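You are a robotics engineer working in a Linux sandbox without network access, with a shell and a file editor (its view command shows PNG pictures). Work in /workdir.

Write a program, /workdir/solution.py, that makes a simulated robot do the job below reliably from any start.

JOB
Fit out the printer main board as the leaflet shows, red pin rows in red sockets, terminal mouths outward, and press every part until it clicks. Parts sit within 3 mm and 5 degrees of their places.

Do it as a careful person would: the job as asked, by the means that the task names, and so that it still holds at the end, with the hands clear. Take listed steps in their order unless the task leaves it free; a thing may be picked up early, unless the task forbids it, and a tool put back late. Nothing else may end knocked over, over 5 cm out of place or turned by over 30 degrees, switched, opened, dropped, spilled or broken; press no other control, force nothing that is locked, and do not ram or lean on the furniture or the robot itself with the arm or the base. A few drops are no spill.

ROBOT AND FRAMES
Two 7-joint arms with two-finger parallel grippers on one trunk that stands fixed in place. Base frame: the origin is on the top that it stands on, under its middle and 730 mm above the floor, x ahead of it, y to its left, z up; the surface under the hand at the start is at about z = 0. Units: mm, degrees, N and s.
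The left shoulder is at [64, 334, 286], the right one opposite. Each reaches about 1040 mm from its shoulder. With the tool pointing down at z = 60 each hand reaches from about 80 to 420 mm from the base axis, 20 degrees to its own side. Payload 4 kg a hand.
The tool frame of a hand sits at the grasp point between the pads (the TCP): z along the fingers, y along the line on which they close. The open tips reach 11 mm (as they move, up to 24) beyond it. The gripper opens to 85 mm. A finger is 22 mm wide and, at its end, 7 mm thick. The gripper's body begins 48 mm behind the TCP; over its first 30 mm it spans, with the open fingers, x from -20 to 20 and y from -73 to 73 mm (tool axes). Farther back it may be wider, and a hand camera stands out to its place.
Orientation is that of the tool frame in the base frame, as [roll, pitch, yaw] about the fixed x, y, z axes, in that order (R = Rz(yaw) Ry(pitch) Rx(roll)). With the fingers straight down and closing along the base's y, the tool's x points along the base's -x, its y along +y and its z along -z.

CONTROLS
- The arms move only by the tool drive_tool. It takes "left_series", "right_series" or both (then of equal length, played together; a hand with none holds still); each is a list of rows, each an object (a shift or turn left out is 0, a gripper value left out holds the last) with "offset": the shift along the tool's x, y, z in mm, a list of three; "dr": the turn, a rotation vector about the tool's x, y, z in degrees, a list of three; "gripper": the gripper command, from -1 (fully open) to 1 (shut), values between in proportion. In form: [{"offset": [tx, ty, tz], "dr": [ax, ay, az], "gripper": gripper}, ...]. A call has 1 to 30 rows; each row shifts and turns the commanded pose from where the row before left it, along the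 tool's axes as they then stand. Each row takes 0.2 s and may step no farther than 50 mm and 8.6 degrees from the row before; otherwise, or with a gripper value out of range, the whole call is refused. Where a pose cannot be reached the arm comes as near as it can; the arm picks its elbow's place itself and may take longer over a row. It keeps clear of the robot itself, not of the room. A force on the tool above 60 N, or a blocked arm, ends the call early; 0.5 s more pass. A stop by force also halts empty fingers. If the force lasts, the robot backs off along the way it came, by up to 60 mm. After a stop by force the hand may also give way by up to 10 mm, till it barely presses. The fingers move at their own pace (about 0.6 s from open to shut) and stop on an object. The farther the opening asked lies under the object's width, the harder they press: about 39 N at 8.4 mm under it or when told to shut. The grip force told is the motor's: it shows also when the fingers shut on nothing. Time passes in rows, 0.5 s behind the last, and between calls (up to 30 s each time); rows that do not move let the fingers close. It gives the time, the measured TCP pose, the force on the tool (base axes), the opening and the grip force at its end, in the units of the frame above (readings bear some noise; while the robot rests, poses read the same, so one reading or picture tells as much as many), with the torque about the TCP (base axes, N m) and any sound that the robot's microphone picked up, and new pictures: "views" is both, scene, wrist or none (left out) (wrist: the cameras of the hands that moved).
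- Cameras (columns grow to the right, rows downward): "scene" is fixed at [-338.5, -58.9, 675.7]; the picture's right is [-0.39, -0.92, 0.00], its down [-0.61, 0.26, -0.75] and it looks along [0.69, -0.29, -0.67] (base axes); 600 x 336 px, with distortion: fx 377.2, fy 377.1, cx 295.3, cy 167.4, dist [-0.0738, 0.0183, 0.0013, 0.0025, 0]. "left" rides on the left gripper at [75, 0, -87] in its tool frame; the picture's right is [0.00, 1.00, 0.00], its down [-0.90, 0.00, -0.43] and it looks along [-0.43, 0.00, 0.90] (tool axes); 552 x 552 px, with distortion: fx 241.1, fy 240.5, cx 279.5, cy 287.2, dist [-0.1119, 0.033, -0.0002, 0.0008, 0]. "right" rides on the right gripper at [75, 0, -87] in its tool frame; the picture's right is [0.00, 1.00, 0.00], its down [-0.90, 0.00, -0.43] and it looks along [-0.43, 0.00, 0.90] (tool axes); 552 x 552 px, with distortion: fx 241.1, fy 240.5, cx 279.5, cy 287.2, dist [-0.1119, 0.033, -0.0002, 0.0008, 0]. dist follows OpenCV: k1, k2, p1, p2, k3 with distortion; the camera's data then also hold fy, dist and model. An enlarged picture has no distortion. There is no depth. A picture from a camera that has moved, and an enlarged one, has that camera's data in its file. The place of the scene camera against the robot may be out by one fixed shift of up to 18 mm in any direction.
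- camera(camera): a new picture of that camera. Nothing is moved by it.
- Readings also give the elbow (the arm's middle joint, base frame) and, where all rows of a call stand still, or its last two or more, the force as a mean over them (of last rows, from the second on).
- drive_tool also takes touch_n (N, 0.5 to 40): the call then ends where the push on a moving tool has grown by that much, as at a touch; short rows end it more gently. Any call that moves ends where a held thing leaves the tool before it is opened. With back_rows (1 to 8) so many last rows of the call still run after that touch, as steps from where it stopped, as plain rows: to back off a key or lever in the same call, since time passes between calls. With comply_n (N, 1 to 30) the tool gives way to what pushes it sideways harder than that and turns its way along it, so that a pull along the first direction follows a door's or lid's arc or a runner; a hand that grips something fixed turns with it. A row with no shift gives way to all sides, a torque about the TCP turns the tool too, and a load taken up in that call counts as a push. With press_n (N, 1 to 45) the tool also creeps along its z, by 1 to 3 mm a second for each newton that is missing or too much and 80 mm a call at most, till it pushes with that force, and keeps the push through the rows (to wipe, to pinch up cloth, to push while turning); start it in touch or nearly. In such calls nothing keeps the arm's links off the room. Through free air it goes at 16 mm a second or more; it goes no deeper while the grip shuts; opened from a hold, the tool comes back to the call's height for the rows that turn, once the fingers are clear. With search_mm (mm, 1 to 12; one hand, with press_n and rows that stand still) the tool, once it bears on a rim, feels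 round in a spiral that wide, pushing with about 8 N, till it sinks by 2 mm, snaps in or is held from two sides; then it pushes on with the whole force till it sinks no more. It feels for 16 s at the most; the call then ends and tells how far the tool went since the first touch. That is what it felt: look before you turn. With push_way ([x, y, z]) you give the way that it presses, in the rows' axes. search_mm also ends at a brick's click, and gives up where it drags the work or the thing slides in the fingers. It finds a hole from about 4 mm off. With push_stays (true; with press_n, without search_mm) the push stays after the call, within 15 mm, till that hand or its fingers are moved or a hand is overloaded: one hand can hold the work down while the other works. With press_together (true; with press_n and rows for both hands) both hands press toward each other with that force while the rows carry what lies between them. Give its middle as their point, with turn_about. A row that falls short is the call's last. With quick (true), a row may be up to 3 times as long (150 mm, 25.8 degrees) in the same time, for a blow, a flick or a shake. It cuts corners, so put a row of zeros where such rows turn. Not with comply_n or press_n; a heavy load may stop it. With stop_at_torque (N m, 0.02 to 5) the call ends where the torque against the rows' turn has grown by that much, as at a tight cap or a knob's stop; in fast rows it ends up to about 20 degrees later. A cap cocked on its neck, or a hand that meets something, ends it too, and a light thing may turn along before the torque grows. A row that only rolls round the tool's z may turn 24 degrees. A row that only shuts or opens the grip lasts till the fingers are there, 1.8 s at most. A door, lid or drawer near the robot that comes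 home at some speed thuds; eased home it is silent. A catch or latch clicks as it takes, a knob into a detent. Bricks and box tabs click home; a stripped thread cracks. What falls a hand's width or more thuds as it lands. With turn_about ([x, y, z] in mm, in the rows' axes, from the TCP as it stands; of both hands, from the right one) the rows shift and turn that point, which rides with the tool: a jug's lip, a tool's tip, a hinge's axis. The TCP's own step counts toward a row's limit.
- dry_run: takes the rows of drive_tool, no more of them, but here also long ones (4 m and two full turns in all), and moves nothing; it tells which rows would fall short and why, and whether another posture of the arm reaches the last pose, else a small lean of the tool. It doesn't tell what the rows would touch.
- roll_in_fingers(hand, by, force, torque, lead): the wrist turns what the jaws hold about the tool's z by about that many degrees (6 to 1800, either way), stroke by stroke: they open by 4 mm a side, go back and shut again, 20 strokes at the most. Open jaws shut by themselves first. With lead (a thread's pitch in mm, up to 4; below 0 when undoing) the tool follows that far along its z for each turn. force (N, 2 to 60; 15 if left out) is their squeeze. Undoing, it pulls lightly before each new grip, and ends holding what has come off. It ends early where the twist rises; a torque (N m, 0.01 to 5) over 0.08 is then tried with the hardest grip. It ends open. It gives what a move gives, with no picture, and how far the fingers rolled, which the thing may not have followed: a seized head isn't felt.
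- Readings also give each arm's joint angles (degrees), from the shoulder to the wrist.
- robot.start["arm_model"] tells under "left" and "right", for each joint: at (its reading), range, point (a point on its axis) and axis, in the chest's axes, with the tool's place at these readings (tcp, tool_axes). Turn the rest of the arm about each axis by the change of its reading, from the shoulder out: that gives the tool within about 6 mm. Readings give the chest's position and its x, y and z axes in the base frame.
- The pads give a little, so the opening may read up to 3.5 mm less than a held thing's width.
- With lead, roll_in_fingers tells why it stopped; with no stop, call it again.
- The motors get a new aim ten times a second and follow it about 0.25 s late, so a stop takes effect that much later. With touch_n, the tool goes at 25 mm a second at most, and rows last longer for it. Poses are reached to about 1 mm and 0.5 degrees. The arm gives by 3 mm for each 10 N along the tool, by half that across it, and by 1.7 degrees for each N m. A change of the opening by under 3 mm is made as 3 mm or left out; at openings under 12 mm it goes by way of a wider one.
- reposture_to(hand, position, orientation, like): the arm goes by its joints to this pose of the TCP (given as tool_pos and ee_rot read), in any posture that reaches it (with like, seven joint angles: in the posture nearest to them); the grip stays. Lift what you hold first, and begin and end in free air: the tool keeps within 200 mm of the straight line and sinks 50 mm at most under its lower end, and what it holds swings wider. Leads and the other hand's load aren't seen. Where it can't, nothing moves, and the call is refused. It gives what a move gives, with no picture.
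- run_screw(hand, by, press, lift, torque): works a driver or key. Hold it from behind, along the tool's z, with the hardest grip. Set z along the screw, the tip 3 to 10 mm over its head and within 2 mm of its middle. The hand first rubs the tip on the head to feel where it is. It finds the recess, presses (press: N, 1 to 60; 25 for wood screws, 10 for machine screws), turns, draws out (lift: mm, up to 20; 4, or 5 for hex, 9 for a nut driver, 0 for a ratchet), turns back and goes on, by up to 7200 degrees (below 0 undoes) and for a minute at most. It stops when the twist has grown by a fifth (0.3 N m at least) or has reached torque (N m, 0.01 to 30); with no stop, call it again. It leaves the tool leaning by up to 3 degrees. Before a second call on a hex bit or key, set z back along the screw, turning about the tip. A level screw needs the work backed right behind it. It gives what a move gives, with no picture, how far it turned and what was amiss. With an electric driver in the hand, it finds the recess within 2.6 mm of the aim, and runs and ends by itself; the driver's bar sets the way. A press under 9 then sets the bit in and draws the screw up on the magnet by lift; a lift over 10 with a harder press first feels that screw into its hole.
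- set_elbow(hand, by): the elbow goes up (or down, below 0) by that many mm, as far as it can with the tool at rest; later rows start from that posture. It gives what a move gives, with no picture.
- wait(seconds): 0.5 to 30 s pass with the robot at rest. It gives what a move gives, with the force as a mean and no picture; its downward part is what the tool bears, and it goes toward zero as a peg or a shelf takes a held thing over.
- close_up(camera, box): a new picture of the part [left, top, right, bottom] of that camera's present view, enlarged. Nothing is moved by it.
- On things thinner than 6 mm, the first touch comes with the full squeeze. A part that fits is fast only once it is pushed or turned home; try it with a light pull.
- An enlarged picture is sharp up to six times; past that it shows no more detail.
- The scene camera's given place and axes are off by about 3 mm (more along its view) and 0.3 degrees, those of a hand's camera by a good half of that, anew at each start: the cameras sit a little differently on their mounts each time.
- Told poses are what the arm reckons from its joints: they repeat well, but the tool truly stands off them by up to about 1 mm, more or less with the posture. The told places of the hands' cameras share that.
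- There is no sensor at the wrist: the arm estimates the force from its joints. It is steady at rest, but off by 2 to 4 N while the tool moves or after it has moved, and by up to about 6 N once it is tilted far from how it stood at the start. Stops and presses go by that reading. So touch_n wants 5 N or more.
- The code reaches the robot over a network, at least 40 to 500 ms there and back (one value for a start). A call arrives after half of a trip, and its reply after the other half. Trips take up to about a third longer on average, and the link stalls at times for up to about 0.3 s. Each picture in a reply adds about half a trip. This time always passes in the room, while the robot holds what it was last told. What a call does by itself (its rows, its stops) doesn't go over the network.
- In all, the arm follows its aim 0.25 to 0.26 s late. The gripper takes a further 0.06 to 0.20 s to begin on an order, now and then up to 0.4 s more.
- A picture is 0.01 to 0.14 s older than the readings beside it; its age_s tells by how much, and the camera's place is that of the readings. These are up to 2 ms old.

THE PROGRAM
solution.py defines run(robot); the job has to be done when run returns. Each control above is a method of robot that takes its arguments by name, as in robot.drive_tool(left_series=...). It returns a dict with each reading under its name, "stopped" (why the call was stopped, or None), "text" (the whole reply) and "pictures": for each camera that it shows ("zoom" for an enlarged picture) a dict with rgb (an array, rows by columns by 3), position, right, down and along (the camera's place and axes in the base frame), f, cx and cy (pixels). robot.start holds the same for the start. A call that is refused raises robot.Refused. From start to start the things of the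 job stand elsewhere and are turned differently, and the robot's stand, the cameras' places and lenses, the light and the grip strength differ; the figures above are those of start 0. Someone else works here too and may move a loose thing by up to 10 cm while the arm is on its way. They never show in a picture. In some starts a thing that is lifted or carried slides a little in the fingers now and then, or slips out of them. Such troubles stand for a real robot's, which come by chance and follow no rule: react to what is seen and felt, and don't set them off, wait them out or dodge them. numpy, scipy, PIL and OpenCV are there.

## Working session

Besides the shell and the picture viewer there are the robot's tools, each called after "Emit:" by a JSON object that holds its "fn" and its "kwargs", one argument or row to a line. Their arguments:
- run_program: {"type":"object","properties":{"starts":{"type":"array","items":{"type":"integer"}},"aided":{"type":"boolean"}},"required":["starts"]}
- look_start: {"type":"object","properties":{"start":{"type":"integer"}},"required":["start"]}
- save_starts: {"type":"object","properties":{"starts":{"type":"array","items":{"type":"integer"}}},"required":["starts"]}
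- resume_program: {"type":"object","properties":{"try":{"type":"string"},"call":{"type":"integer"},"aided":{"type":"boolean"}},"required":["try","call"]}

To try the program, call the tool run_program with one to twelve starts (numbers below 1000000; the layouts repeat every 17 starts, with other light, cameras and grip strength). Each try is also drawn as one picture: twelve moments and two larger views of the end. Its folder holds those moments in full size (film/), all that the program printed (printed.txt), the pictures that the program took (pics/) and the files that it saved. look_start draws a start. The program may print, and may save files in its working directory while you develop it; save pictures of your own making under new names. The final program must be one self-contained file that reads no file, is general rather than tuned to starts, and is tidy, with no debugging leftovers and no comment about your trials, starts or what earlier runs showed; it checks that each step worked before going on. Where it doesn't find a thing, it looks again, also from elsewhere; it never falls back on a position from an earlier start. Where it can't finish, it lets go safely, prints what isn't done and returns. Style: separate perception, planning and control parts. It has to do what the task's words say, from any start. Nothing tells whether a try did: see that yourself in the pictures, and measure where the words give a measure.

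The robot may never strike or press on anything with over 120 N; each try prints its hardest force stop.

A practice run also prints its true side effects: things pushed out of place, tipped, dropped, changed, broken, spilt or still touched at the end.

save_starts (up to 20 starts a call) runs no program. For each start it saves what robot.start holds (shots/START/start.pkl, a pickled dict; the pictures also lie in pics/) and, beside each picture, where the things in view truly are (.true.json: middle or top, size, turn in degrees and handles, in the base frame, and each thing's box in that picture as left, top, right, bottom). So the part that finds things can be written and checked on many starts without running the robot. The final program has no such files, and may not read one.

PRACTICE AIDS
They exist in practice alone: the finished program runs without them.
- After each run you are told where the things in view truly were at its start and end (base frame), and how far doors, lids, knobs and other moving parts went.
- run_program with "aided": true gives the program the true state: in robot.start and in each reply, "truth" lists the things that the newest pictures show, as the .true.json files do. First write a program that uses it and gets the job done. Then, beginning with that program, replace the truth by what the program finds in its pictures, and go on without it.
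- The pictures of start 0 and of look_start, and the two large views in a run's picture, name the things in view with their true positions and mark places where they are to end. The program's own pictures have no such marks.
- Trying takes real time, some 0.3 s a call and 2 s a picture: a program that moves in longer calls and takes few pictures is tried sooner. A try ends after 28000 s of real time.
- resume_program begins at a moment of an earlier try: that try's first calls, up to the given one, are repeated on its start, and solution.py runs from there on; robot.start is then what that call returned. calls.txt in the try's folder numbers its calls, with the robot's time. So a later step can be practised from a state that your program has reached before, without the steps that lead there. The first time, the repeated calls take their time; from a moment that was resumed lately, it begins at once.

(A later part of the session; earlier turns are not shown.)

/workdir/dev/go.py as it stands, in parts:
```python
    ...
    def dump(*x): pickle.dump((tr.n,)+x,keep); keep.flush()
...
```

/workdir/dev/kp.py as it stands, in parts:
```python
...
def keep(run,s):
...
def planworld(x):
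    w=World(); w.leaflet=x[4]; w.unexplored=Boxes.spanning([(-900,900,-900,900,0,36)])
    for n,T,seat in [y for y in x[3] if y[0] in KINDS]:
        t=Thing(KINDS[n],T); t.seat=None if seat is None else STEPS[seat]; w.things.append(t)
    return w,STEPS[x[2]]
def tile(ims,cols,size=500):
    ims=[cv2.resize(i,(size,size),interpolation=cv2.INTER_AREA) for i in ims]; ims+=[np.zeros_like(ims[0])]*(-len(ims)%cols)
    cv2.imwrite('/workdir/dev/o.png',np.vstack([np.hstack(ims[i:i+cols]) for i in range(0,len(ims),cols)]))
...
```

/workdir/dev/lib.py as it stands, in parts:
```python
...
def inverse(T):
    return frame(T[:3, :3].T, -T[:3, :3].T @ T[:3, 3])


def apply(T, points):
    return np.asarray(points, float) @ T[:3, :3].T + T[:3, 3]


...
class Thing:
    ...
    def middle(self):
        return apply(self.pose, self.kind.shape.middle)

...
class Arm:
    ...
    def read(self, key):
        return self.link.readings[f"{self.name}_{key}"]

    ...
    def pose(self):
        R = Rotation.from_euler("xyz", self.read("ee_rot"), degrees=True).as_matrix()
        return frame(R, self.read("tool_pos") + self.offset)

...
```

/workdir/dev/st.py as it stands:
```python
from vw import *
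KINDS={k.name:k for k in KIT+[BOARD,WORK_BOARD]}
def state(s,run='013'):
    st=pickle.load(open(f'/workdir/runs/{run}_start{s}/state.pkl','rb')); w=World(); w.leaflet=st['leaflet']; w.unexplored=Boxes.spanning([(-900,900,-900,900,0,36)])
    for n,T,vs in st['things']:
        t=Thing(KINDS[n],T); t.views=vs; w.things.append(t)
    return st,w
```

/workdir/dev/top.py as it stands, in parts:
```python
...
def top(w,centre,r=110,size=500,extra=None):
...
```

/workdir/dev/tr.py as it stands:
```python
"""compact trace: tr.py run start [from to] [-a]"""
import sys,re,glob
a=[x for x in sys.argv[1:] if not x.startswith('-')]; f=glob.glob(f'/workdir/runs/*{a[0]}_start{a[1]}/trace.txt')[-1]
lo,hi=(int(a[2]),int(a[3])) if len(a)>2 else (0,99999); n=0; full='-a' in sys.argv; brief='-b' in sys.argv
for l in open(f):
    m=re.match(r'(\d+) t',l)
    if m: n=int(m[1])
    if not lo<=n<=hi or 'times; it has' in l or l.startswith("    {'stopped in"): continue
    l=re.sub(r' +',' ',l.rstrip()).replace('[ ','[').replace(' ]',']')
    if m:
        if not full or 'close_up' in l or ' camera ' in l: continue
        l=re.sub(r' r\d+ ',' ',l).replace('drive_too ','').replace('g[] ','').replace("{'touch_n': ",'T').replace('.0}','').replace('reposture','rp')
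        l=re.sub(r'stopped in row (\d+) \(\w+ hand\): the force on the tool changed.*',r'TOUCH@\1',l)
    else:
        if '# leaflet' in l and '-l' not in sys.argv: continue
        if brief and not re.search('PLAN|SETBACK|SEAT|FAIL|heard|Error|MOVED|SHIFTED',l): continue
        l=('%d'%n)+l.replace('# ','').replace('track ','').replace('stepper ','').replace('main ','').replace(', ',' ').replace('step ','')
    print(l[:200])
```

```bash
cd /workdir && cat src/55_plan.py src/90_job.py
```

```text
# ======================================================================
# Planning: transfers
# ======================================================================

ONE_MORE = 4.0          # the cost of any transfer besides the one into the seat
LAST_RESORT = 30.0      # that of a rough grip; a drag, or moving a neighbour out of the way, costs yet more


class Stop:
    """A tool pose at which a part is taken or left; it is reached from a posture that lies by a height along a way from it."""

    def __init__(self, tool, way, height, posture, strain):
        self.tool, self.way, self.height, self.posture, self.cost = tool, way, height, posture, strain_cost(strain)


class Transfer:
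    """One arm takes a part in one grip and leaves it at a goal pose: on a level, or in a carrier's seat."""

    def __init__(self, arm, part, grip, pick, put, goal, cost, seat=None, carrier=None):
        self.arm, self.part, self.grip, self.pick, self.put, self.goal = arm, part, grip, pick, put, goal
        self.seat, self.carrier = seat, carrier
        self.cost = cost + pick.cost + put.cost + joint_travel(pick.posture, put.posture) / 2
        self.way = None         # the postures that carry the part from above the pick to above the put


class Drag(Transfer):
    """The shut fingers bear on a part with the edge of their pads, and draw it along the level that it lies on."""


def strain_cost(strain):
    return 0.4 * strain


def cheapest(options):
    """Best-first search. An option is a cost with a transfer, or a least cost with a generator of finer options."""
    heap, order = [], itertools.count()
    while not isinstance(options, Transfer):
        for cost, option in options:
            if np.isfinite(cost):
                heapq.heappush(heap, (cost, next(order), option))
        if not heap:
            return None
        options = heapq.heappop(heap)[2]
    return options


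class Planner:
    """Finds the next transfer toward filling a seat, in the world as it is known just now."""

    def __init__(self, crew, seat, failures=()):
        self.crew, self.world, self.seat, self.failures = crew, crew.world, seat, failures
        self.arms, self.carrier = list(crew.arms.values()), self.world.the(seat.carrier)
        self.free_spots, self.lying_poses = functools.cache(self.free_spots), functools.cache(self.lying_poses)

    def next_transfer(self):
        parts = self.world.loose(self.seat.kind)
        return cheapest([(0, self.into_seat(part)) for part in parts] + [(2 * ONE_MORE, self.detours(parts))])

    def loose_near(self, places, reach):
        return [thing for thing in self.world.loose() if thing.kind is not BRIDGE
                and any(0 < np.linalg.norm(thing.middle - place) < reach + thing.kind.shape.radius for place in places)]

    def detours(self, parts):
        """Ways to get some parts to where they can be taken for the seat, or to clear the seat if it is hemmed in."""
        if any(self.next_steps):
            yield from ((2 * ONE_MORE, self.onto_level(part)) for part in parts)
            neighbours = self.loose_near([part.middle for part in parts], 45)
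        else:
            parts, neighbours = self.loose_near([apply(self.carrier.pose, self.seat.poses[0][:3, 3])], 60), []
        drag_cost = 2 * LAST_RESORT + ONE_MORE * sum(isinstance(failure, Drag) for failure in self.failures)
        yield from ((LAST_RESORT, self.into_the_open(part, LAST_RESORT)) for part in parts)
        yield from ((drag_cost, self.dragged(part, drag_cost)) for part in parts)
        yield from ((2.4 * LAST_RESORT, self.into_the_open(thing, 2.4 * LAST_RESORT)) for thing in neighbours)

    def obstacles(self, *without):
        return sum((arm.reach.base for arm in self.arms), self.world.obstacles(*without))

    def stop(self, arm, T, boxes, part, ways, near=None):
        """How an arm, with boxes that ride with its tool, comes to the pose T along one of some ways; None if it can't."""
        obstacles, all_round = self.crew.obstacles(arm, part), self.crew.obstacles(arm) + self.world.unexplored
        postures = arm.reach.postures(T, obstacles, near)[0][:4]
        for way in ways if len(postures) else ():
            heights = np.arange(20, 141, 10)
            raised = boxes.at([moved(T, height * way) for height in heights])
            passes, stays = (raised.clearances(others + arm.reach.base, 15).reshape(len(heights), -1).min(axis=1) > room
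                             for others, room in ((obstacles, 1.5), (all_round, TRAVEL_MARGIN + 2)))
            for height in heights[np.logical_and.accumulate(passes) & stays][:1]:
                for q, strain in zip(postures, arm.reach.strain(postures)):
                    for share in (0.5, 1):
                        q = None if q is None else arm.reach.follow(q, moved(T, share * height * way))
                    if q is not None and arm.reach.slack(q[None], all_round)[0] > 0:
                        return Stop(T, way, height, q, strain)
        return None

    def pick_stop(self, arm, part, grip):
        T = part.pose @ grip.tool
        return self.stop(arm, T, grip.hand(True), part, ways_out(T))

    def put_stop(self, arm, kind, grip, goal, part=None, way=None, near=None):
        T = goal @ grip.tool
        return self.stop(arm, T, grip.hand(False) + kind.solid.at(grip.hold), part, ways_out(T) if way is None else [way], near)

    def carried(self, transfer):
        """A transfer with its way through the air, if there is one; the higher that is, the more it costs."""
        arm, part, grip = transfer.arm, transfer.part, transfer.grip
        transfer.way = arm.reach.path(transfer.pick.posture, transfer.put.posture, self.crew.obstacles(arm, part) + self.world.unexplored,
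                                      hand_boxes(grip.width) + part.kind.solid.at(grip.hold), LOW_WAYS)
        if transfer.way:
            yield transfer.cost + max(arm.reach.kin.forward(np.array(transfer.way))[2][:, 2, 3].max() - 150, 0) / 100, transfer

    def families(self, part, grips, which, extra):
        """Some grips on a part by families: the least cost in each, its most promising grips and their costs so far."""
        up = part.pose[2, :3]
        room = grips.heights(which, up) + part.pose[2, 3]
        room[:, :2] -= self.world.level_under(part.solid.corners()).min()
        costs = grips.costs[which] + extra + lean_cost(-grips.tools[which, :3, 2] @ up)
        for failure in self.failures:
            if failure.part.kind is part.kind:
                costs += ONE_MORE * (np.sum(grips.holds[which, :3, :3] * failure.grip.hold[:3, :3], axis=(1, 2)) > 2.95)
        over_bench = costs + crowding_cost(np.minimum(room, 6))
        room[:, 2:] -= WORK_BOARD_SIZE[2]
        over_board = costs + crowding_cost(np.minimum(room, 6))
        few = np.union1d(grips.best_of_families(which, over_bench, 30), grips.best_of_families(which, over_board, 40))
        for family in np.unique(grips.families[which[few]]):
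            some = few[grips.families[which[few]] == family]
            yield over_bench[some].min(), which[some], costs[some]

    def sockets(self):
        """The ways into the seat: the part's pose in it, the grips that can put it there and their costs."""
        return [(self.carrier.pose @ pose, *seat_grips(self.seat, index)) for index, pose in enumerate(self.seat.poses)]

    def seat_crowding(self, which, goal, part=None):
        grips, way = grips_of(self.seat.kind), goal[:3, 2]
        return (grips.crowding(which, goal, self.obstacles(part, self.carrier), False, way)
                + grips.crowding(which, goal, self.carrier.solid, False, way) / 4)

    def into_seat(self, part):
        grips = grips_of(part.kind)

        def by_family(which, costs, goal):
            costs = costs + grips.crowding(which, part.pose, self.obstacles(part), True) + self.seat_crowding(which, goal, part)
            for arm in self.arms:
                yield costs.min(), by_arm(arm, grips[which[costs.argmin()]], costs.min(), goal)

        def by_arm(arm, grip, cost, goal):
            pick = self.pick_stop(arm, part, grip)
            put = pick and self.put_stop(arm, part.kind, grip, goal, part, goal[:3, 2], pick.posture)
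            if put:
                transfer = Transfer(arm, part, grip, pick, put, goal, cost, self.seat, self.carrier)
                yield transfer.cost, self.carried(transfer)

        for goal, allowed, extra in self.sockets():
            for least, which, costs in self.families(part, grips, allowed, extra):
                yield least + 1.5, by_family(which, costs, goal)

    def last_steps(self, taking):
        """The best grips into the seat, given each grip's cost of taking the part: cost, grip and arms."""
        grips, options, steps = grips_of(self.seat.kind), [], []
        for goal, which, costs in self.sockets():
            costs = costs + grips.costs[which] + taking[which]
            few = grips.best_of_families(which, costs, 12)
            which, costs = which[few], costs[few] + self.seat_crowding(which[few], goal)
            options += [(costs[i], grips[which[i]], goal) for i in grips.best_of_families(which, costs, 1)]
        for cost, grip, goal in sorted(options, key=lambda option: option[0]):
            if steps and cost > min(step[0] for step in steps) + 1.5:
                break
            puts = [(arm, self.put_stop(arm, self.seat.kind, grip, goal, way=goal[:3, 2])) for arm in self.arms]
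            steps += [(cost + put.cost, grip, [arm]) for arm, put in puts if put]
        return steps

    def next_steps(self):
        """For each side that the part may lie on, the best grips to go on with: cost of all that follows, grip, arms."""
        grips = grips_of(self.seat.kind)
        steps = last = [self.last_steps(taking) for taking, _, _ in grips.on_sides]
        for _ in range(2):
            onward = [putting + min((step[0] for step in some), default=np.inf)
                      for (_, putting, _), some in zip(grips.on_sides, steps)]
            steps = []
            for (taking, _, _), own in zip(grips.on_sides, last):
                costs = ONE_MORE + 3 + grips.costs + taking + np.min(onward, axis=0)
                some = own + [(costs[i], grips[i], self.arms) for i in grips.best_of_families(grips.every, costs, 1)[:4]]
                some.sort(key=lambda step: step[0])
                steps.append([step for step in some[:6] if step[0] < some[0][0] + 2])
        return steps

    def free_spots(self, part):
        """Places on the work board with room to set a part down, and their costs."""
        board, (length, width, height) = self.world.the(WORK_BOARD), WORK_BOARD_SIZE
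        spots = apply(board.pose, [(x, y, height) for x in np.arange(-length / 2 + 30, length / 2 - 29, 20)
                                   for y in np.arange(-width / 2 + 30, width / 2 - 29, 20)])
        room = (self.world.solids(part, board) + board.solid[1:]).distances(spots).min(axis=1) - min(part.kind.shape.radius, 30)
        costs = 30 / np.clip(room, 1, 45) + np.linalg.norm(spots - part.middle, axis=1) / 400
        kept = []
        for i in np.argsort(costs):
            if room[i] > 10 and all(np.linalg.norm(spots[i] - spots[k]) > 35 for k in kept):
                kept.append(i)
        return spots[kept], costs[kept]

    def awkwardness(self, arms, part, grip, poses, picking):
        """A rough cost of a grip on a part at each of many poses: how near things are, and how the arm is strained."""
        tools, boxes = poses @ grip.tool, grip.hand(picking)
        room = boxes.at(tools).clearances(self.obstacles(part), 12).reshape(len(tools), len(boxes))
        costs = crowding_cost(np.minimum(room + np.repeat([2, 0], [2, len(boxes) - 2]), 12))
        free = np.isfinite(costs)
        costs[free] += strain_cost(np.min([arm.reach.least_strains(tools[free]) for arm in arms], axis=0))
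        return costs

    def spread_out(self, part, R):
        """Poses of a part at the free spots, turned by R and then every way about the vertical, and their costs."""
        (spots, costs), spins = self.free_spots(part), UPRIGHT[::5]
        poses = np.array([lying(part.kind, spin @ R, spot) for spot in spots for spin in spins]).reshape(-1, 4, 4)
        return poses, np.repeat(costs, len(spins))

    def lying_poses(self, part, side):
        """The best poses of a part on one of its sides to go on from: cost, pose and the step that follows."""
        (poses, costs), steps = self.spread_out(part, aligning(part.kind.rests[side], Z)), self.next_steps[side]
        onward = np.array([costs + cost - 0.5 + self.awkwardness(arms, part, grip, poses, True) for cost, grip, arms in steps])
        costs, which = onward.min(axis=0), onward.argmin(axis=0)
        return [(costs[i], poses[i], steps[which[i]]) for i in np.argsort(costs)[:200] if np.isfinite(costs[i])]

    def onto_level(self, part):
        """Ways to set a part down on a side and at a place from which its seat is nearer."""
        grips = grips_of(part.kind)

        def by_family(side, which, costs, onward):
            costs = costs + grips.crowding(which, part.pose, self.obstacles(part), True)
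            best = which[costs.argmin()]
            for arm in self.arms:
                yield costs.min() + onward, by_arm(arm, side, grips[best], grips.on_sides[side][2][best], costs.min())

        def by_arm(arm, side, grip, up, cost):
            pick = self.pick_stop(arm, part, grip)
            places = self.lying_poses(part, side) if pick else ()
            if places:
                tipped, height = aligning(up, part.kind.rests[side]), WORK_BOARD_SIZE[2]
                goals = np.array([lying(part.kind, T[:3, :3] @ tipped, (*apply(T, part.kind.shape.middle)[:2], height))
                                  for _, T, _ in places])
                costs = cost - 0.5 + self.awkwardness([arm], part, grip, goals, False) + [place[0] for place in places]
                costs[[distance_between(goal, part.pose) < 15 and angle_between(goal, part.pose) < 20 for goal in goals]] = np.inf
                for i in np.argsort(costs)[:12]:
                    yield costs[i] + pick.cost + 0.3, by_goal(arm, grip, pick, goals[i], costs[i], *places[i][1:])

        def by_goal(arm, grip, pick, goal, cost, landed, step):
            put = self.put_stop(arm, part.kind, grip, goal, part, near=pick.posture)
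            with self.world.supposing(part, landed):
                leads_on = put and any(self.pick_stop(next_arm, part, step[1]) for next_arm in step[2])
            if leads_on:
                transfer = Transfer(arm, part, grip, pick, put, goal, cost - put.cost)
                yield transfer.cost, self.carried(transfer)

        for side, ((_, putting, _), steps) in enumerate(zip(grips.on_sides, self.next_steps)):
            for least, which, costs in self.families(part, grips, grips.every, putting + ONE_MORE) if steps else ():
                yield least + steps[0][0] + 1.5, by_family(side, which, costs, steps[0][0] + 1.5)

    def into_the_open(self, part, extra):
        """Ways to take a part in any grip and leave it, no matter how it falls, at a free spot somewhere else."""
        grips = rough_grips(part)

        def by_family(which, costs):
            costs = costs + grips.crowding(which, part.pose, self.obstacles(part), True, -part.pose[:3, :3] @ grips.holds[which[0], 2, :3])
            for arm in self.arms:
                yield costs.min() + 2, by_arm(arm, grips[which[costs.argmin()]], costs.min())

        def by_arm(arm, grip, cost):
            pick = self.pick_stop(arm, part, grip)
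            if pick:
                goals, costs = self.spread_out(part, part.pose[:3, :3])
                lowest = (grip.hand(False).at(grip.tool).corners() @ part.pose[2, :3]).min() + goals[:, 2, 3]
                goals[:, 2, 3] += np.maximum(WORK_BOARD_SIZE[2] + 2 - lowest, 0)
                costs = cost + costs + self.awkwardness([arm], part, grip, goals, False)
                costs[np.linalg.norm(goals[:, :3, 3] - part.pose[:3, 3], axis=1) < 70] = np.inf
                for i in np.argsort(costs)[:12]:
                    yield costs[i] + pick.cost, by_goal(arm, grip, pick, goals[i], costs[i])

        def by_goal(arm, grip, pick, goal, cost):
            put = self.put_stop(arm, part.kind, grip, goal, part, near=pick.posture)
            if put:
                transfer = Transfer(arm, part, grip, pick, put, goal, cost - put.cost)
                yield transfer.cost, self.carried(transfer)

        for least, which, costs in self.families(part, grips, grips.every, extra) if grips else ():
            yield least + 2, by_family(which, costs)

    def dragged(self, part, extra):
        """Ways to draw a part along and turn it under the finger tips, in one stroke or more, to where the pads can take it."""
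        grips, hand, obstacles = grips_of(part.kind), hand_boxes(0), self.obstacles(part)
        top = shift(*part.kind.body.at(part.pose).corners()[:, :2].mean(axis=0), part.solid.corners()[:, 2].max())
        moves = [move for move in itertools.product((3, 12, 25, 45, 70), range(0, 360, 20), range(-80, 81, 20)) if move[0] > 3 or move[2]]
        tracks = np.array([[top @ frame(turn(Z, share * spin), share * length * turn(Z, heading) @ X) @ inverse(top)
                            for share in np.linspace(0, 1, 7)] for length, heading, spin in moves])
        room = part.solid.at(shift(z=2) @ tracks).clearances(obstacles, 3).reshape(*tracks.shape[:2], -1).min(axis=2)
        stays_level = self.world.level_under((tracks[:, -1] @ top)[:, :3, 3]) == self.world.level_under(top[:3, 3])
        free = stays_level & (room.min(axis=1) > np.minimum(room[:, 0], 1) - 1.5)
        tracks, costs = tracks[free], extra + np.abs(moves)[free] @ (1 / 50, 0, 1 / 60) + np.maximum(2 - room[free], 0).mean(axis=1)
        taking = grips.costs + grips.on_sides[np.argmax(np.array(part.kind.rests) @ part.pose[2, :3])][0]
        costs += np.min([taking[i] + self.awkwardness(self.arms, part, grips[i], tracks[:, -1] @ part.pose, True)
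                         for i in grips.best_of_families(grips.every, taking, 1)[:24]], axis=0)

        def by_track(track, least):
            for yaw, lean in itertools.product(range(0, 360, 15), (12, -12, 20, -20, 32, -32)):
                tool = top @ on_finger_tips(yaw, lean)
                room = hand.at(track @ tool).clearances(obstacles, 6).reshape(len(track), -1) + 1.5
                cost = least + crowding_cost(room).max() / 2 + abs(lean) / 15
                for arm in self.arms:
                    yield cost, by_arm(arm, tool, track[-1], cost)

        def by_arm(arm, tool, move, cost):
            pick = self.stop(arm, tool, hand, part, [Z])
            put = pick and self.stop(arm, move @ tool, hand, part, [Z], pick.posture)
            if put and arm.reach.follow(pick.posture, moved(put.tool, pick.height * Z)) is not None:
                drag = Drag(arm, part, Grip(inverse(tool) @ part.pose, 0, 0, False), pick, put, move @ part.pose, cost)
                yield drag.cost, drag

        for i, strokes in itertools.product(np.argsort(costs)[:12], (1, 2, 3)):
            cost = costs[i] + ONE_MORE * (strokes - 1)
            yield cost, by_track(tracks[i, :1 + 6 // strokes], cost)

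    def press_stop(self, part, point):
        """An arm and a stop for pressing a point of a part home with the tips of the shut fingers; None if there is none."""
        options, hand = [], hand_boxes(0)
        for yaw, lean, arm in itertools.product(range(0, 360, 45), (0, 15, -15, 30, -30), self.arms):
            T = part.pose @ shift(*point) @ on_finger_tips(yaw, lean)
            cost = crowding_cost(hand.at(T).clearances(self.obstacles(part), 6)[None])[0] + abs(lean) / 5 + yaw % 90 / 45
            stop = cost < min((option[0] for option in options), default=np.inf) and self.stop(arm, T, hand, part, [part.pose[:3, 2]])
            if stop:
                options.append((cost + stop.cost + joint_travel(stop.posture, arm.posture), arm, stop))
        return min(options, key=lambda option: option[0])[1:] if options else None


def on_finger_tips(yaw, lean):
    """The tool pose in which the tips of the shut fingers bear on the origin from above: flat, or with an edge if they lean."""
    return frame(pointing_down(yaw, lean)) @ shift(PAD_HALF_WIDTH * np.sign(lean), 0, -tip_reach(0))


def ways_out(T):
    """The ways in which a hand at the pose T can leave a part that lies between its pads: upward, or backward."""
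    upward = unit(Z - T[2, 1] * T[:3, 1])
    return upward, unit(upward - T[:3, 2]), -T[:3, 2]


def lying(kind, R, spot):
    """The pose of a part, turned by R, whose middle is above a spot and whose lowest corner is level with it."""
    middle, lowest = R @ kind.shape.middle, (kind.solid.corners() @ R[2]).min()
    return frame(R, np.subtract(spot, (middle[0], middle[1], lowest)))




# ======================================================================
# Control: the job
# ======================================================================

MOST_TRANSFERS, MOST_SETBACKS = 24, 12       # for one seat


class Fitter:
    """Goes through the leaflet's steps, and makes up for setbacks."""

    def __init__(self, robot):
        self.world = World()
        self.crew = Crew(robot, self.world)
        self.scout, self.handler = Scout(self.crew), Handler(self.crew)

    def is_filled(self, seat):
        return any(thing.seat is seat for thing in self.world.things)

    def fill(self, seat):
        """Bring a part into a seat, by as many transfers as that takes."""
        failures, setbacks, presses, snaps = [], 0, 0, self.crew.link.snaps
        for _ in range(MOST_TRANSFERS):
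            transfer = None
            try:
                if not (self.scout.provide(seat.kind) or self.scout.provide(seat.kind)):
                    print(f"No {seat.kind.name} shows.")
                    return
                home, begun = (self.world.standing_in(seat, highest) for highest in (2.5, seat.depth - 1))
                if home and self.crew.link.snaps > snaps:
                    self.world.note_home(seat, *home)
                elif begun and presses < 2:
                    presses += 1
                    self.handler.drive_home(seat, *begun, snaps)
                else:
                    self.world.settle()
                    transfer = Planner(self.crew, seat, failures).next_transfer()
                    if not transfer:
                        raise Setback(f"there is no way to take the {seat.kind.name}", *self.world.loose(seat.kind))
                    self.handler.carry_out(transfer, regrip=setbacks < 3)
            except Setback as setback:
                print(f"Setback: {setback}.")
                self.scout.note_astray(setback.astray)
                failures, setbacks = failures + [transfer] * bool(transfer), setbacks + 1
            if self.is_filled(seat) or setbacks == MOST_SETBACKS:
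                return

    def survey(self):
        for arm in self.crew.arms.values():
            self.crew.rise(arm)
        for aside in ((0, 0), (-20, 20), (-30, -10)):
            try:
                self.scout.begin(aside)
                return True
            except Setback as setback:
                print(f"Setback: {setback}.")
        return False

    def fit_out(self):
        """Fill the seats in the leaflet's order, as far as that can be done."""
        for seat in STEPS if self.survey() else ():
            self.fill(seat)
            if not self.is_filled(seat):
                return

    def finish(self):
        """Let go of anything that is still held, take the hands away and say what isn't done."""
        for arm in self.crew.arms.values():
            if arm.held:
                self.handler.leave(arm)
            with contextlib.suppress(Setback):
                self.crew.park(arm)
        left_out = [seat.kind.name for seat in STEPS if not self.is_filled(seat)]
        print(f"Not fitted: {', '.join(left_out)}." if left_out else "All parts are fitted.")


def run(robot):
    fitter = Fitter(robot)
    try:
        fitter.fit_out()
    finally:
        fitter.finish()
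```

```bash
cd /workdir/dev && export OMP_NUM_THREADS=1 && cat t48.py; cat top.py | head -30; python3 tr.py 024 49 | grep -i "red fuse" | cut -c1-170 | head -12;  python3 tr.py 024 32 | grep -i "red fuse" | cut -c1-170 | head -22; python3 tr.py 023 32 | grep -i "red fuse" | cut -c1-170 | head -22
```

```text
from top import *
from kp import keep,planworld
np.set_printoptions(precision=1,suppress=True,linewidth=190)
K=keep('023',28)
x=[x for x in K if x[0]==465 and x[1]=='plan'][0]; w,seat=planworld(x); c=Crew(Fake(11),w); P=Planner(c,seat); g=grips_of(seat.kind)
print('board',apply(inverse(BENCH),w.the(BOARD).pose[:3,3]), 'old',apply(inverse(BENCH),world(11).the(BOARD).pose[:3,3]))
taking=g.on_sides[0][0]
for k,(goal,which,costs) in enumerate(P.sockets()):
    costs=costs+g.costs[which]+taking[which]
    for i in g.best_of_families(which,costs,1):
        gr=g[which[i]]; T=goal@gr.tool
        for arm in P.arms:
            out=[]
            for h in (0,30,60):
                q,st=arm.reach.solutions(moved(T,h*Z),TWISTS); ok=np.isfinite(st)
                if not ok.any(): out.append('-'); continue
                q=q[ok]; o=c.other(arm)
                parts={'all':c.obstacles(arm),'world':w.obstacles(),'base':o.reach.base,'limbs':o.reach.limbs(c.parked[o.name])[8:]}
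                j=arm.reach.slack(q,parts['all']).argmax()
                b,r,_=arm.reach.links(q[j:j+1]); 
                out.append(' '.join('%s %.0f@%d'%(n,arm.reach.slack(q[j:j+1],p)[0],(p.distances(b).min(axis=1)-r).argmin()) for n,p in parts.items()))
            print(k,'s%.0f lean %.0f c%.1f'%(g.slants[which[i]],lean(T),costs[i]),(BENCH[:3,:3].T@T[:3,2]),arm.name[0],out)
from t_plan import *
def top(w,centre,r=110,size=500,extra=None):
    im=np.full((size,size,3),235,np.uint8); k=size/2/r
    def px(p): q=apply(inverse(BENCH),p); return np.stack([(q[...,0]-centre[0])*k+size/2,size/2-(q[...,1]-centre[1])*k],-1)
    def draw(B,col,fill=True):
        for i in range(len(B)):
            h=cv2.convexHull(px(B[i:i+1].corners()).astype(np.float32)).astype(np.int32)
            cv2.fillPoly(im,[h],col) if fill else cv2.polylines(im,[h],True,col,1)
    draw(w.the(WORK_BOARD).solid[:1],(200,200,200)); draw(w.the(WORK_BOARD).solid[1:],(120,120,120)); draw(w.leaflet[:1],(255,200,200),False)
    low=w.leaflet[:1].corners(); low=low[low[:,2]<60]; cv2.polylines(im,[cv2.convexHull(px(low).astype(np.float32)).astype(np.int32)],True,(255,0,0),1)
    C={RED:(0,0,220),YELLOW:(0,210,230),LIME:(60,200,60),GREEN:(40,100,20),ORANGE:(0,120,255),BLUE:(255,100,0),NAVY:(120,30,0),BLACK:(20,20,20),GREY:(130,130,130),WHITE:(255,255,255),GOLD:(0,170,200)}
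    for t in w.things:
        if t.kind is WORK_BOARD: continue
        B=t.kind.shape.boxes.at(t.pose)
        for i in np.argsort([B[i:i+1].corners()[:,2].max() for i in range(len(B))]): draw(B[i:i+1],C[t.kind.shape.colours[i]])
    if extra is not None: draw(extra,(200,0,200),False)
    for g in range(-300,900,50):
        cv2.putText(im,str(g),(int((g-centre[0])*k+size/2),size-4),0,0.4,(0,0,0)); cv2.putText(im,str(g),(2,int(size/2-(g-centre[1])*k)),0,0.4,(0,0,0))
    return im
if __name__=='__main__':
    ims=[]
    for s,kind,i in ((2,YELLOW_FUSE,0),(11,YELLOW_FUSE,0),(11,RED_FUSE,0),(15,RED_FUSE,0),(9,DRIVER,None),(4,RED_FUSE,0)):
        w=world(s); p=w.all(kind)[i] if i is not None else max(w.all(kind),key=lambda t:apply(inverse(BENCH),t.middle)[1])
        im=top(w,apply(inverse(BENCH),p.middle),90,460); cv2.putText(im,'%s %s z%.0f'%(s,kind.name,p.middle[2]),(40,16),0,0.6,(0,0,0),2); ims.append(im)
    cv2.imwrite('/workdir/dev/o.png',np.vstack([np.hstack(ims[:3]),np.hstack(ims[3:])]))
123 rec red fuse 2 [445. 117. 16.] m 0.95 s 0.85 True err [0.51 -0.46 -0.47] tilt 88/87
395 PLAN red fuse None None None 3s
395 SETBACK there is no way to take the red fuse
403 rec red fuse 2 [439. 123. 16.] m 0.97 s 0.88 True err [0.99 -1. 0.06] tilt 90/87
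404 PLAN red fuse None None None 2s
404 SETBACK there is no way to take the red fuse
412 rec red fuse 2 [439. 124. 16.] m 0.95 s 0.82 True err [0.88 -1.42 0.36] tilt 89/87
413 PLAN red fuse None None None 1s
413 SETBACK there is no way to take the red fuse
422 rec red fuse 2 [446. 125. 16.] m 0.95 s 0.85 True err [1.07 -0.78 -0.11] tilt 86/87
423 PLAN red fuse None None None 1s
423 SETBACK there is no way to take the red fuse
114 rec red fuse 2 [434. 119. 16.] m 0.97 s 0.82 True err [0.08 -0.9 1.15] tilt 87/87
383 PLAN red fuse red fuse t87 l DRAG 5mm 30deg w0 s92 32>32 [453 116] c73.4 [444. 123. 2.] 4s
390 red fuse m 0.95 s 0.76 [-0.58 -0.01 -0.53] [-1.2 1.5 -1.0] err [-0.05 -1.51 -0.04] tilt 88/87 pre [0.08 -0.9 0.17] tilt 87/87
399 red fuse m 0.96 s 0.79 [4.76 -0.13 -1.04] [-1.2 -20.2 0.1] err [-0.76 -1.06 0.01] tilt 88/87 pre [-1.98 0.77 0.17] tilt 87/87
400 PLAN red fuse red fuse t87 r DRAG 2mm 30deg w0 s118 32>32 [452 114] c74.1 [450. 123. 2.] 5s
410 red fuse m 0.99 s 0.90 [0.67 -0.02 -0.38] [-0.0 -0.7 -0.0] err [-0.14 -1.33 0.17] tilt 87/87 pre [-0.76 -1.06 0.17] tilt 87/87
420 red fuse m 0.99 s 0.90 [4.24 0.07 1.43] [-0.1 -20.5 1.7] err [-0.16 -1.43 0.18] tilt 87/87 pre [-1.32 -1.91 0.17] tilt 87/87
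421 PLAN red fuse red fuse t87 l DRAG 2mm 20deg w0 s94 32>32 [452 116] c72.8 [448. 124. 2.] 5s
429 red fuse m 0.98 s 0.81 [-0.59 -0.05 0.26] [-0.4 -0.2 0.1] err [-0.79 -1.18 0.17] tilt 87/87 pre [-0.16 -1.43 0.17] tilt 87/87
438 red fuse m 0.97 s 0.87 [3.58 -0.36 -0.25] [-2.2 -15.8 0.4] err [-1.7 -0.06 0.14] tilt 89/87 pre [-2.46 0.84 0.17] tilt 87/87
438 SETBACK the red fuse did not come along with the finger tips
439 PLAN red fuse red fuse t87 l DRAG 3mm 20deg w0 s96 32>32 [450 115] c76.2 [449. 124. 2.] 5s
443 red fuse m 0.98 s 0.82 [0.76 -0.13 -0.25] [-0.5 -0.6 0.4] err [-1.05 -0.34 0.21] tilt 87/87 pre [-1.7 -0.06 0.17] tilt 87/87
452 red fuse m 0.97 s 0.89 [3.07 -0.2 0.15] [-1.1 -12.0 0.6] err [-1.74 -0.66 0.19] tilt 88/87 pre [-2.73 -0.18 0.17] tilt 87/87
453 PLAN red fuse red fuse t87 r ROUGH tl-0 w26 s87 0>0 [582 10] c38.1 [448. 124. 2.] 1s
460 red fuse m 0.97 s 0.78 [1.43 0.17 1.28] [0.7 0.2 -0.2] err [-0.06 0.33 0.19] tilt 86/87 pre [-1.74 -0.66 0.17] tilt 87/87
471 red fuse m 0.98 s 0.84 [0.65 -0.07 0.23] [-0.4 0.5 -0.1] err [0.66 -0.84 0.19] tilt 87/87 pre [-0.09 -0.66 0.17] tilt 87/87
472 PLAN red fuse red fuse t87 r w19 s82 -4>2 [589 -42] c25.0 [580. 19. 14.] 1s
476 red fuse m 0.96 s 0.95 [-0.9 0.13 -1.34] [1.9 0.4 0.1] err [-0.76 -1.57 0.27] tilt 85/87 pre [0.66 -0.84 0.17] tilt 87/87
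482 red fuse m 0.99 s 0.73 [-0.03 -0.04 -0.3] [0.4 -0.1 -0.1] err [0.1 -1.36 -0.5] tilt 80/83 pre [-0.07 -1.09 -0.56] tilt 80/83
488 red fuse m 1.00 s 0.93 [0.19 -0.06 0.26] [-0.3 -0.2 -0.2] err [0.16 -1.57 0.2] tilt 87/87 pre [0.21 -1.86 0.17] tilt 87/87
489 PLAN red fuse red fuse t87 l w19 s30 57>-30 board c13.1 [580. -41. 14.] 0s
97 rec red fuse 2 [434. 118. 16.] m 0.97 s 0.83 True err [0.17 -0.92 1.05] tilt 87/87
351 PLAN red fuse red fuse t87 l DRAG 8mm 30deg w0 s92 32>32 [443 117] c74.5 [444. 123. 2.] 4s
356 red fuse m 0.00 s 0.00 FAIL [0.0 0.0 0.0] [0.0 0.0 0.0] err [0.17 -0.92 0.17] tilt 87/87 pre [0.17 -0.92 0.17] tilt 87/87
356 SETBACK the red fuse is not where it was
362 rec red fuse 2 [441. 124. 16.] m 0.95 s 0.81 True err [-0.08 -1.54 0.7] tilt 88/87
362 PLAN red fuse red fuse t87 l DRAG 8mm 30deg w0 s92 32>32 [443 116] c78.0 [444. 123. 2.] 2s
364 red fuse m 0.00 s 0.00 FAIL [0.0 0.0 0.0] [0.0 0.0 0.0] err [-0.08 -1.54 0.17] tilt 87/87 pre [-0.08 -1.54 0.17] tilt 87/87
364 SETBACK the red fuse is not where it was
373 rec red fuse 2 [441. 124. 16.] m 0.97 s 0.83 True err [-0.17 -1.27 1.32] tilt 89/87
373 PLAN red fuse red fuse t87 l DRAG 5mm 30deg w0 s92 32>32 [453 115] c81.4 [444. 123. 2.] 2s
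378 red fuse m 0.00 s 0.00 FAIL [0.0 0.0 0.0] [0.0 0.0 0.0] err [-0.17 -1.27 0.17] tilt 87/87 pre [-0.17 -1.27 0.17] tilt 87/87
378 SETBACK the red fuse is not where it was
387 rec red fuse 2 [441. 124. 16.] m 0.96 s 0.83 True err [-0.28 -1.23 1.07] tilt 89/87
387 PLAN red fuse red fuse t87 l DRAG 8mm 30deg w0 s92 32>32 [443 116] c86.1 [444. 123. 2.] 3s
394 red fuse m 0.00 s 0.00 FAIL [0.0 0.0 0.0] [0.0 0.0 0.0] err [-0.28 -1.23 0.17] tilt 87/87 pre [-0.28 -1.23 0.17] tilt 87/87
394 SETBACK the red fuse is not where it was
404 rec red fuse 2 [441. 124. 16.] m 0.96 s 0.83 True err [-0.23 -1.07 0.84] tilt 89/87
404 PLAN red fuse red fuse t87 l DRAG 5mm 30deg w0 s92 32>32 [453 116] c89.4 [444. 123. 2.] 2s
409 red fuse m 0.00 s 0.00 FAIL [0.0 0.0 0.0] [0.0 0.0 0.0] err [-0.23 -1.07 0.17] tilt 87/87 pre [-0.23 -1.07 0.17] tilt 87/87
409 SETBACK the red fuse is not where it was
419 rec red fuse 2 [441. 124. 16.] m 0.97 s 0.82 True err [0.32 -1.47 1.87] tilt 89/87
419 PLAN red fuse red fuse t87 l DRAG 8mm 30deg w0 s92 32>32 [443 117] c94.2 [445. 123. 2.] 2s
```

```bash
cd /workdir/dev && export OMP_NUM_THREADS=1 && cat > t64.py <<'E'
from top import *
from kp import keep,planworld,tile
np.set_printoptions(precision=1,suppress=True,linewidth=190)
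ims=[]
for run,s,n in (('024',49,395),('024',32,383),('024',32,453)):
    K=keep(run,s)
    x=[x for x in K if x[0]==n and x[1]=='plan'][0]; w,seat=planworld(x); pickle.dump(x,open(f'pl_{s}_{n}.pkl','wb'))
    p=w.the(RED_FUSE); im=top(w,apply(inverse(BENCH),p.middle),50,500); ims.append(im)
    print(s,'work board',apply(inverse(BENCH),w.the(WORK_BOARD).pose[:3,3]),'fuse in wb',apply(inverse(w.the(WORK_BOARD).pose),p.middle),'leaflet box',apply(inverse(BENCH),w.leaflet.middle[0]),w.leaflet.half[0])
    if n==395:
        r=[x for x in K if x[1]=='rec' and x[2]=='red fuse'][0]; keepims=[cv2.cvtColor(v.rgb,cv2.COLOR_RGB2BGR) for v in r[4]]
tile(ims+keepims,3)
E
python3 t64.py
```

```text
49 work board [352.   2.   0.] fuse in wb [ 92.  121.8   2.2] leaflet box [486.8 234.1 124.4] [218.   21.2 156.5]
32 work board [350.  -1.   0.] fuse in wb [ 94.  124.2   2.2] leaflet box [486.7 233.7 124.4] [218.   21.2 156.5]
32 work board [350.  -1.   0.] fuse in wb [ 97.5 125.2   2.2] leaflet box [486.7 233.7 124.4] [218.   21.2 156.5]
```

View /workdir/dev/o.png

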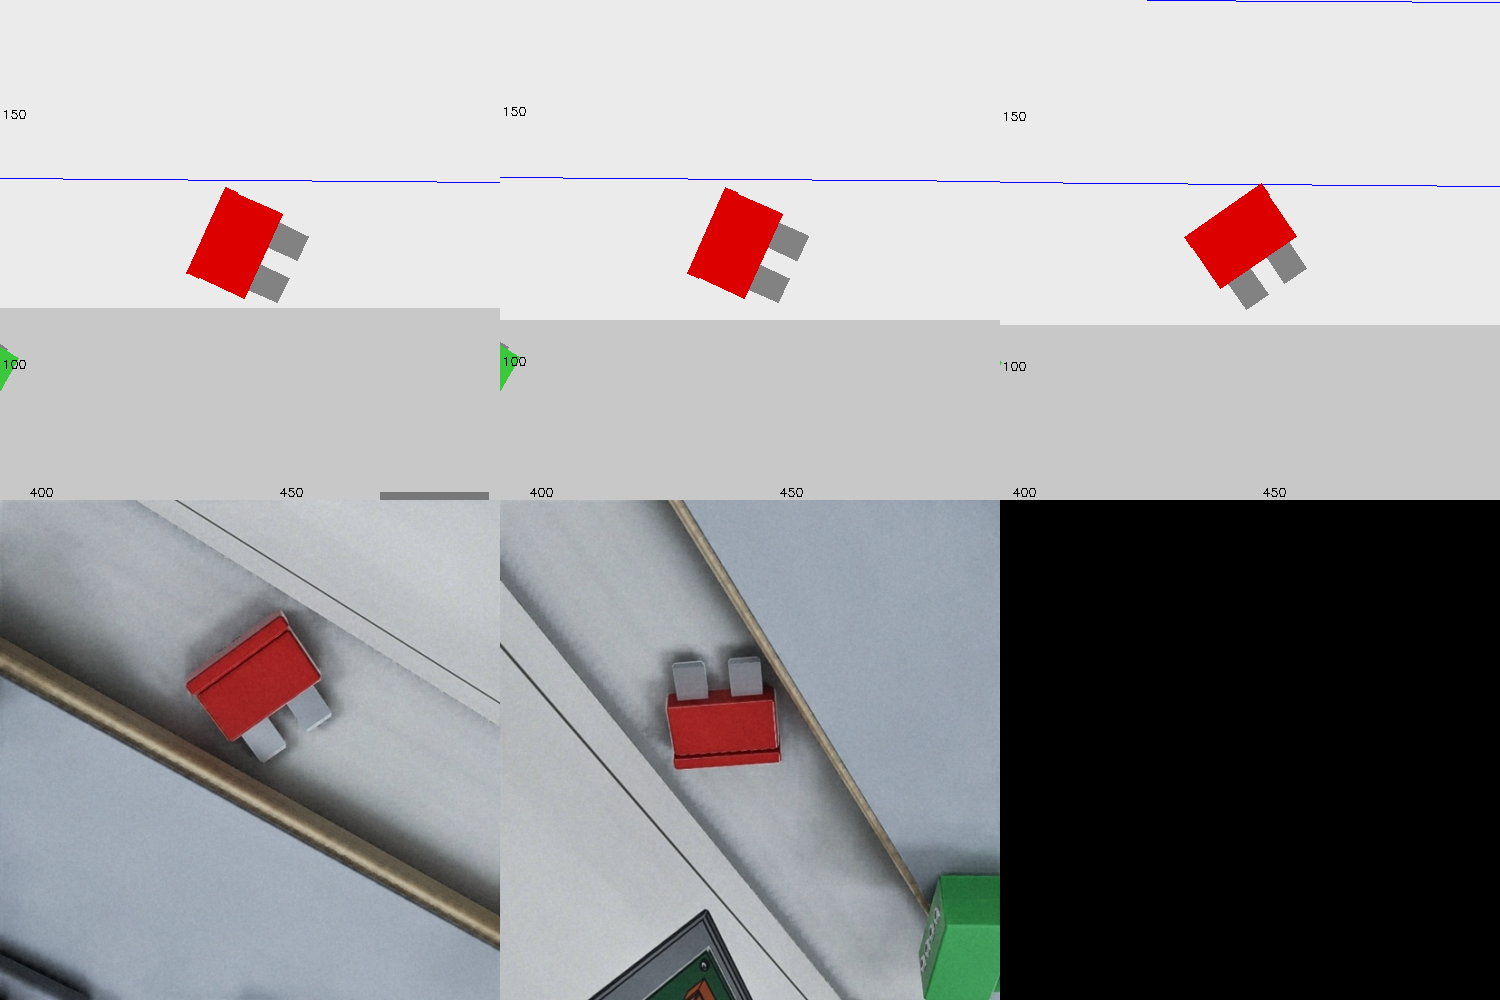

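```bash
cd /workdir/dev && export OMP_NUM_THREADS=1 && cat st.py | head -40; cat log.py | sed -n 1,15p; sed -n 38,80p log.py; ls ../runs/024_start49 ../runs/024_start49/pics | head -30; python3 - <<'E'
import json,glob
print(open(glob.glob('/workdir/shots/15/pics/*scene*.true.json')[0]).read()[:1500])
E
```

```text
from vw import *
KINDS={k.name:k for k in KIT+[BOARD,WORK_BOARD]}
def state(s,run='013'):
    st=pickle.load(open(f'/workdir/runs/{run}_start{s}/state.pkl','rb')); w=World(); w.leaflet=st['leaflet']; w.unexplored=Boxes.spanning([(-900,900,-900,900,0,36)])
    for n,T,vs in st['things']:
        t=Thing(KINDS[n],T); t.views=vs; w.things.append(t)
    return st,w
"""dev logging helpers"""
import sys; sys.path.insert(0,'/workdir/dev')
import lib
from lib import *
import pickle,time
np.set_printoptions(precision=1,suppress=True,linewidth=170)
NAMES={'stepper driver':'stepper driver','radio module':'radio module','red fuse':'board fuse','yellow fuse':'board fuse','green terminal':'terminal block','orange terminal':'terminal block','fan bridge':'fan bridge','fan':'driver fan','main board':'printer main board','work board':'small work board'}
class Tap:
    def __init__(s,link):
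        s.link=link; s.truth=link.robot.start.get('truth') or []; s.n=0; call=link.call
        def call2(c,**k):
            r=call(c,**k); s.n+=1
            if r.get('truth'): s.truth=r['truth']
            return r
        link.call=call2
            R=link.readings
            s.f.write('%d t%.1f r%.0f %s %s %s %s -> p%s F%s gap %.1f %s\n'%(s.n,R['t'],time.time()-s.t0,c[:9],h[0],what,opts or '',np.array(R[h+'_tool_pos']),np.array(R[h+'_contact_force']),R[h+'_finger_gap'],'' if c=='close_up' else r.get('stopped') or ''))
            extra={a:b for a,b in r.items() if not a.startswith(('left','right','chest')) and a not in('t','text','pictures','stopped','truth')}
            if extra: s.f.write('    %s\n'%extra)
            s.texts.write('--- %d\n%s\n'%(s.n,r['text'])); s.f.flush(); s.texts.flush()
            return r
        link.call=call2
    def say(s,*a): s.f.write('  # '+' '.join(str(x) for x in a)+'\n'); s.f.flush()
def pose6(T): return '%s %s'%(np.round(T[:3,3],2).tolist(),np.round(Rotation.from_matrix(T[:3,:3]).as_rotvec(degrees=True),1).tolist())
def restore(robot,s):
    from st import state
    from t_plan import world
    w=world(s); c=Crew(robot,w)
    if s==9: errs={h:e[0] for h,e in state(9)[0]['arms'].items()}
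    else:
        cal={**pickle.load(open('/workdir/dev/cal_0.pkl','rb')),**pickle.load(open('/workdir/dev/cal_8.pkl','rb'))}; errs={h:cal[s,h][0] for h in HANDS}
    for h,a in c.arms.items(): a.mount_error=errs[h]
    return w,c
../runs/024_start49:
calls.txt
film
film.png
keep.pkl
pics
printed.txt
solution.py
texts.txt
trace.txt

../runs/024_start49/pics:
000_left.json
000_left.png
000_right.json
000_right.png
000_scene.json
000_scene.png
010_zoom.json
010_zoom.png
011_zoom.json
011_zoom.png
020_zoom.json
020_zoom.png
021_scene.json
021_scene.png
023_zoom.json
023_zoom.png
025_zoom.json
025_zoom.png
{"time_s": 0.0, "things": [{"name": "printer main board", "centre": [263.0, -249.0, 39.0], "size": [164.0, 108.0, 53.0], "yaw": -45.0, "tilt": 0, "foot_top_z": [12.0, 65.0], "box": [260, 167, 322, 217]}, {"name": "stepper driver", "centre": [111.0, -40.0, 19.0], "size": [15.0, 20.0, 22.0], "yaw": -4.0, "tilt": 104, "foot_top_z": [9.0, 29.0], "box": [246, 150, 253, 157]}, {"name": "stepper driver", "centre": [159.0, 20.0, 7.0], "size": [15.0, 20.0, 22.0], "yaw": 13.0, "tilt": 104, "foot_top_z": [-3.0, 17.0], "box": [261, 143, 268, 150]}, {"name": "stepper driver", "centre": [275.0, -112.0, 11.0], "size": [15.0, 20.0, 22.0], "yaw": 44.0, "tilt": 179, "foot_top_z": [0.0, 22.0], "box": [292, 165, 300, 172]}, {"name": "stepper driver", "centre": [174.0, -104.0, 19.0], "size": [15.0, 20.0, 22.0], "yaw": 37.0, "tilt": 104, "foot_top_z": [9.0, 29.0], "box": [262, 161, 270, 169]}, {"name": "stepper driver", "centre": [86.0, -87.0, 19.0], "size": [15.0, 20.0, 22.0], "yaw": -55.0, "tilt": 104, "foot_top_z": [9.0, 29.0], "box": [236, 157, 243, 166]}, {"name": "radio module", "centre": [173.0, -41.0, 19.0], "size": [26.0, 34.0, 13.0], "yaw": 116.0, "tilt": 0, "foot_top_z": [12.0, 25.0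], "box": [261, 150, 273, 158]}, {"name": "board fuse", "centre": [401.0, -226.0, 2.0], "size": [19.0, 6.0, 19.0], "yaw": 20.0, "tilt": 87, "foot_top_z": [-1.0, 6.0], "box": [332, 191, 339, 197]}, {"name": "board fuse", "centre": [366.0, -372.0, 14.0], "size": [19.0, 6.0, 19.0], "yaw": 20.0, "tilt": 87, "foot
```

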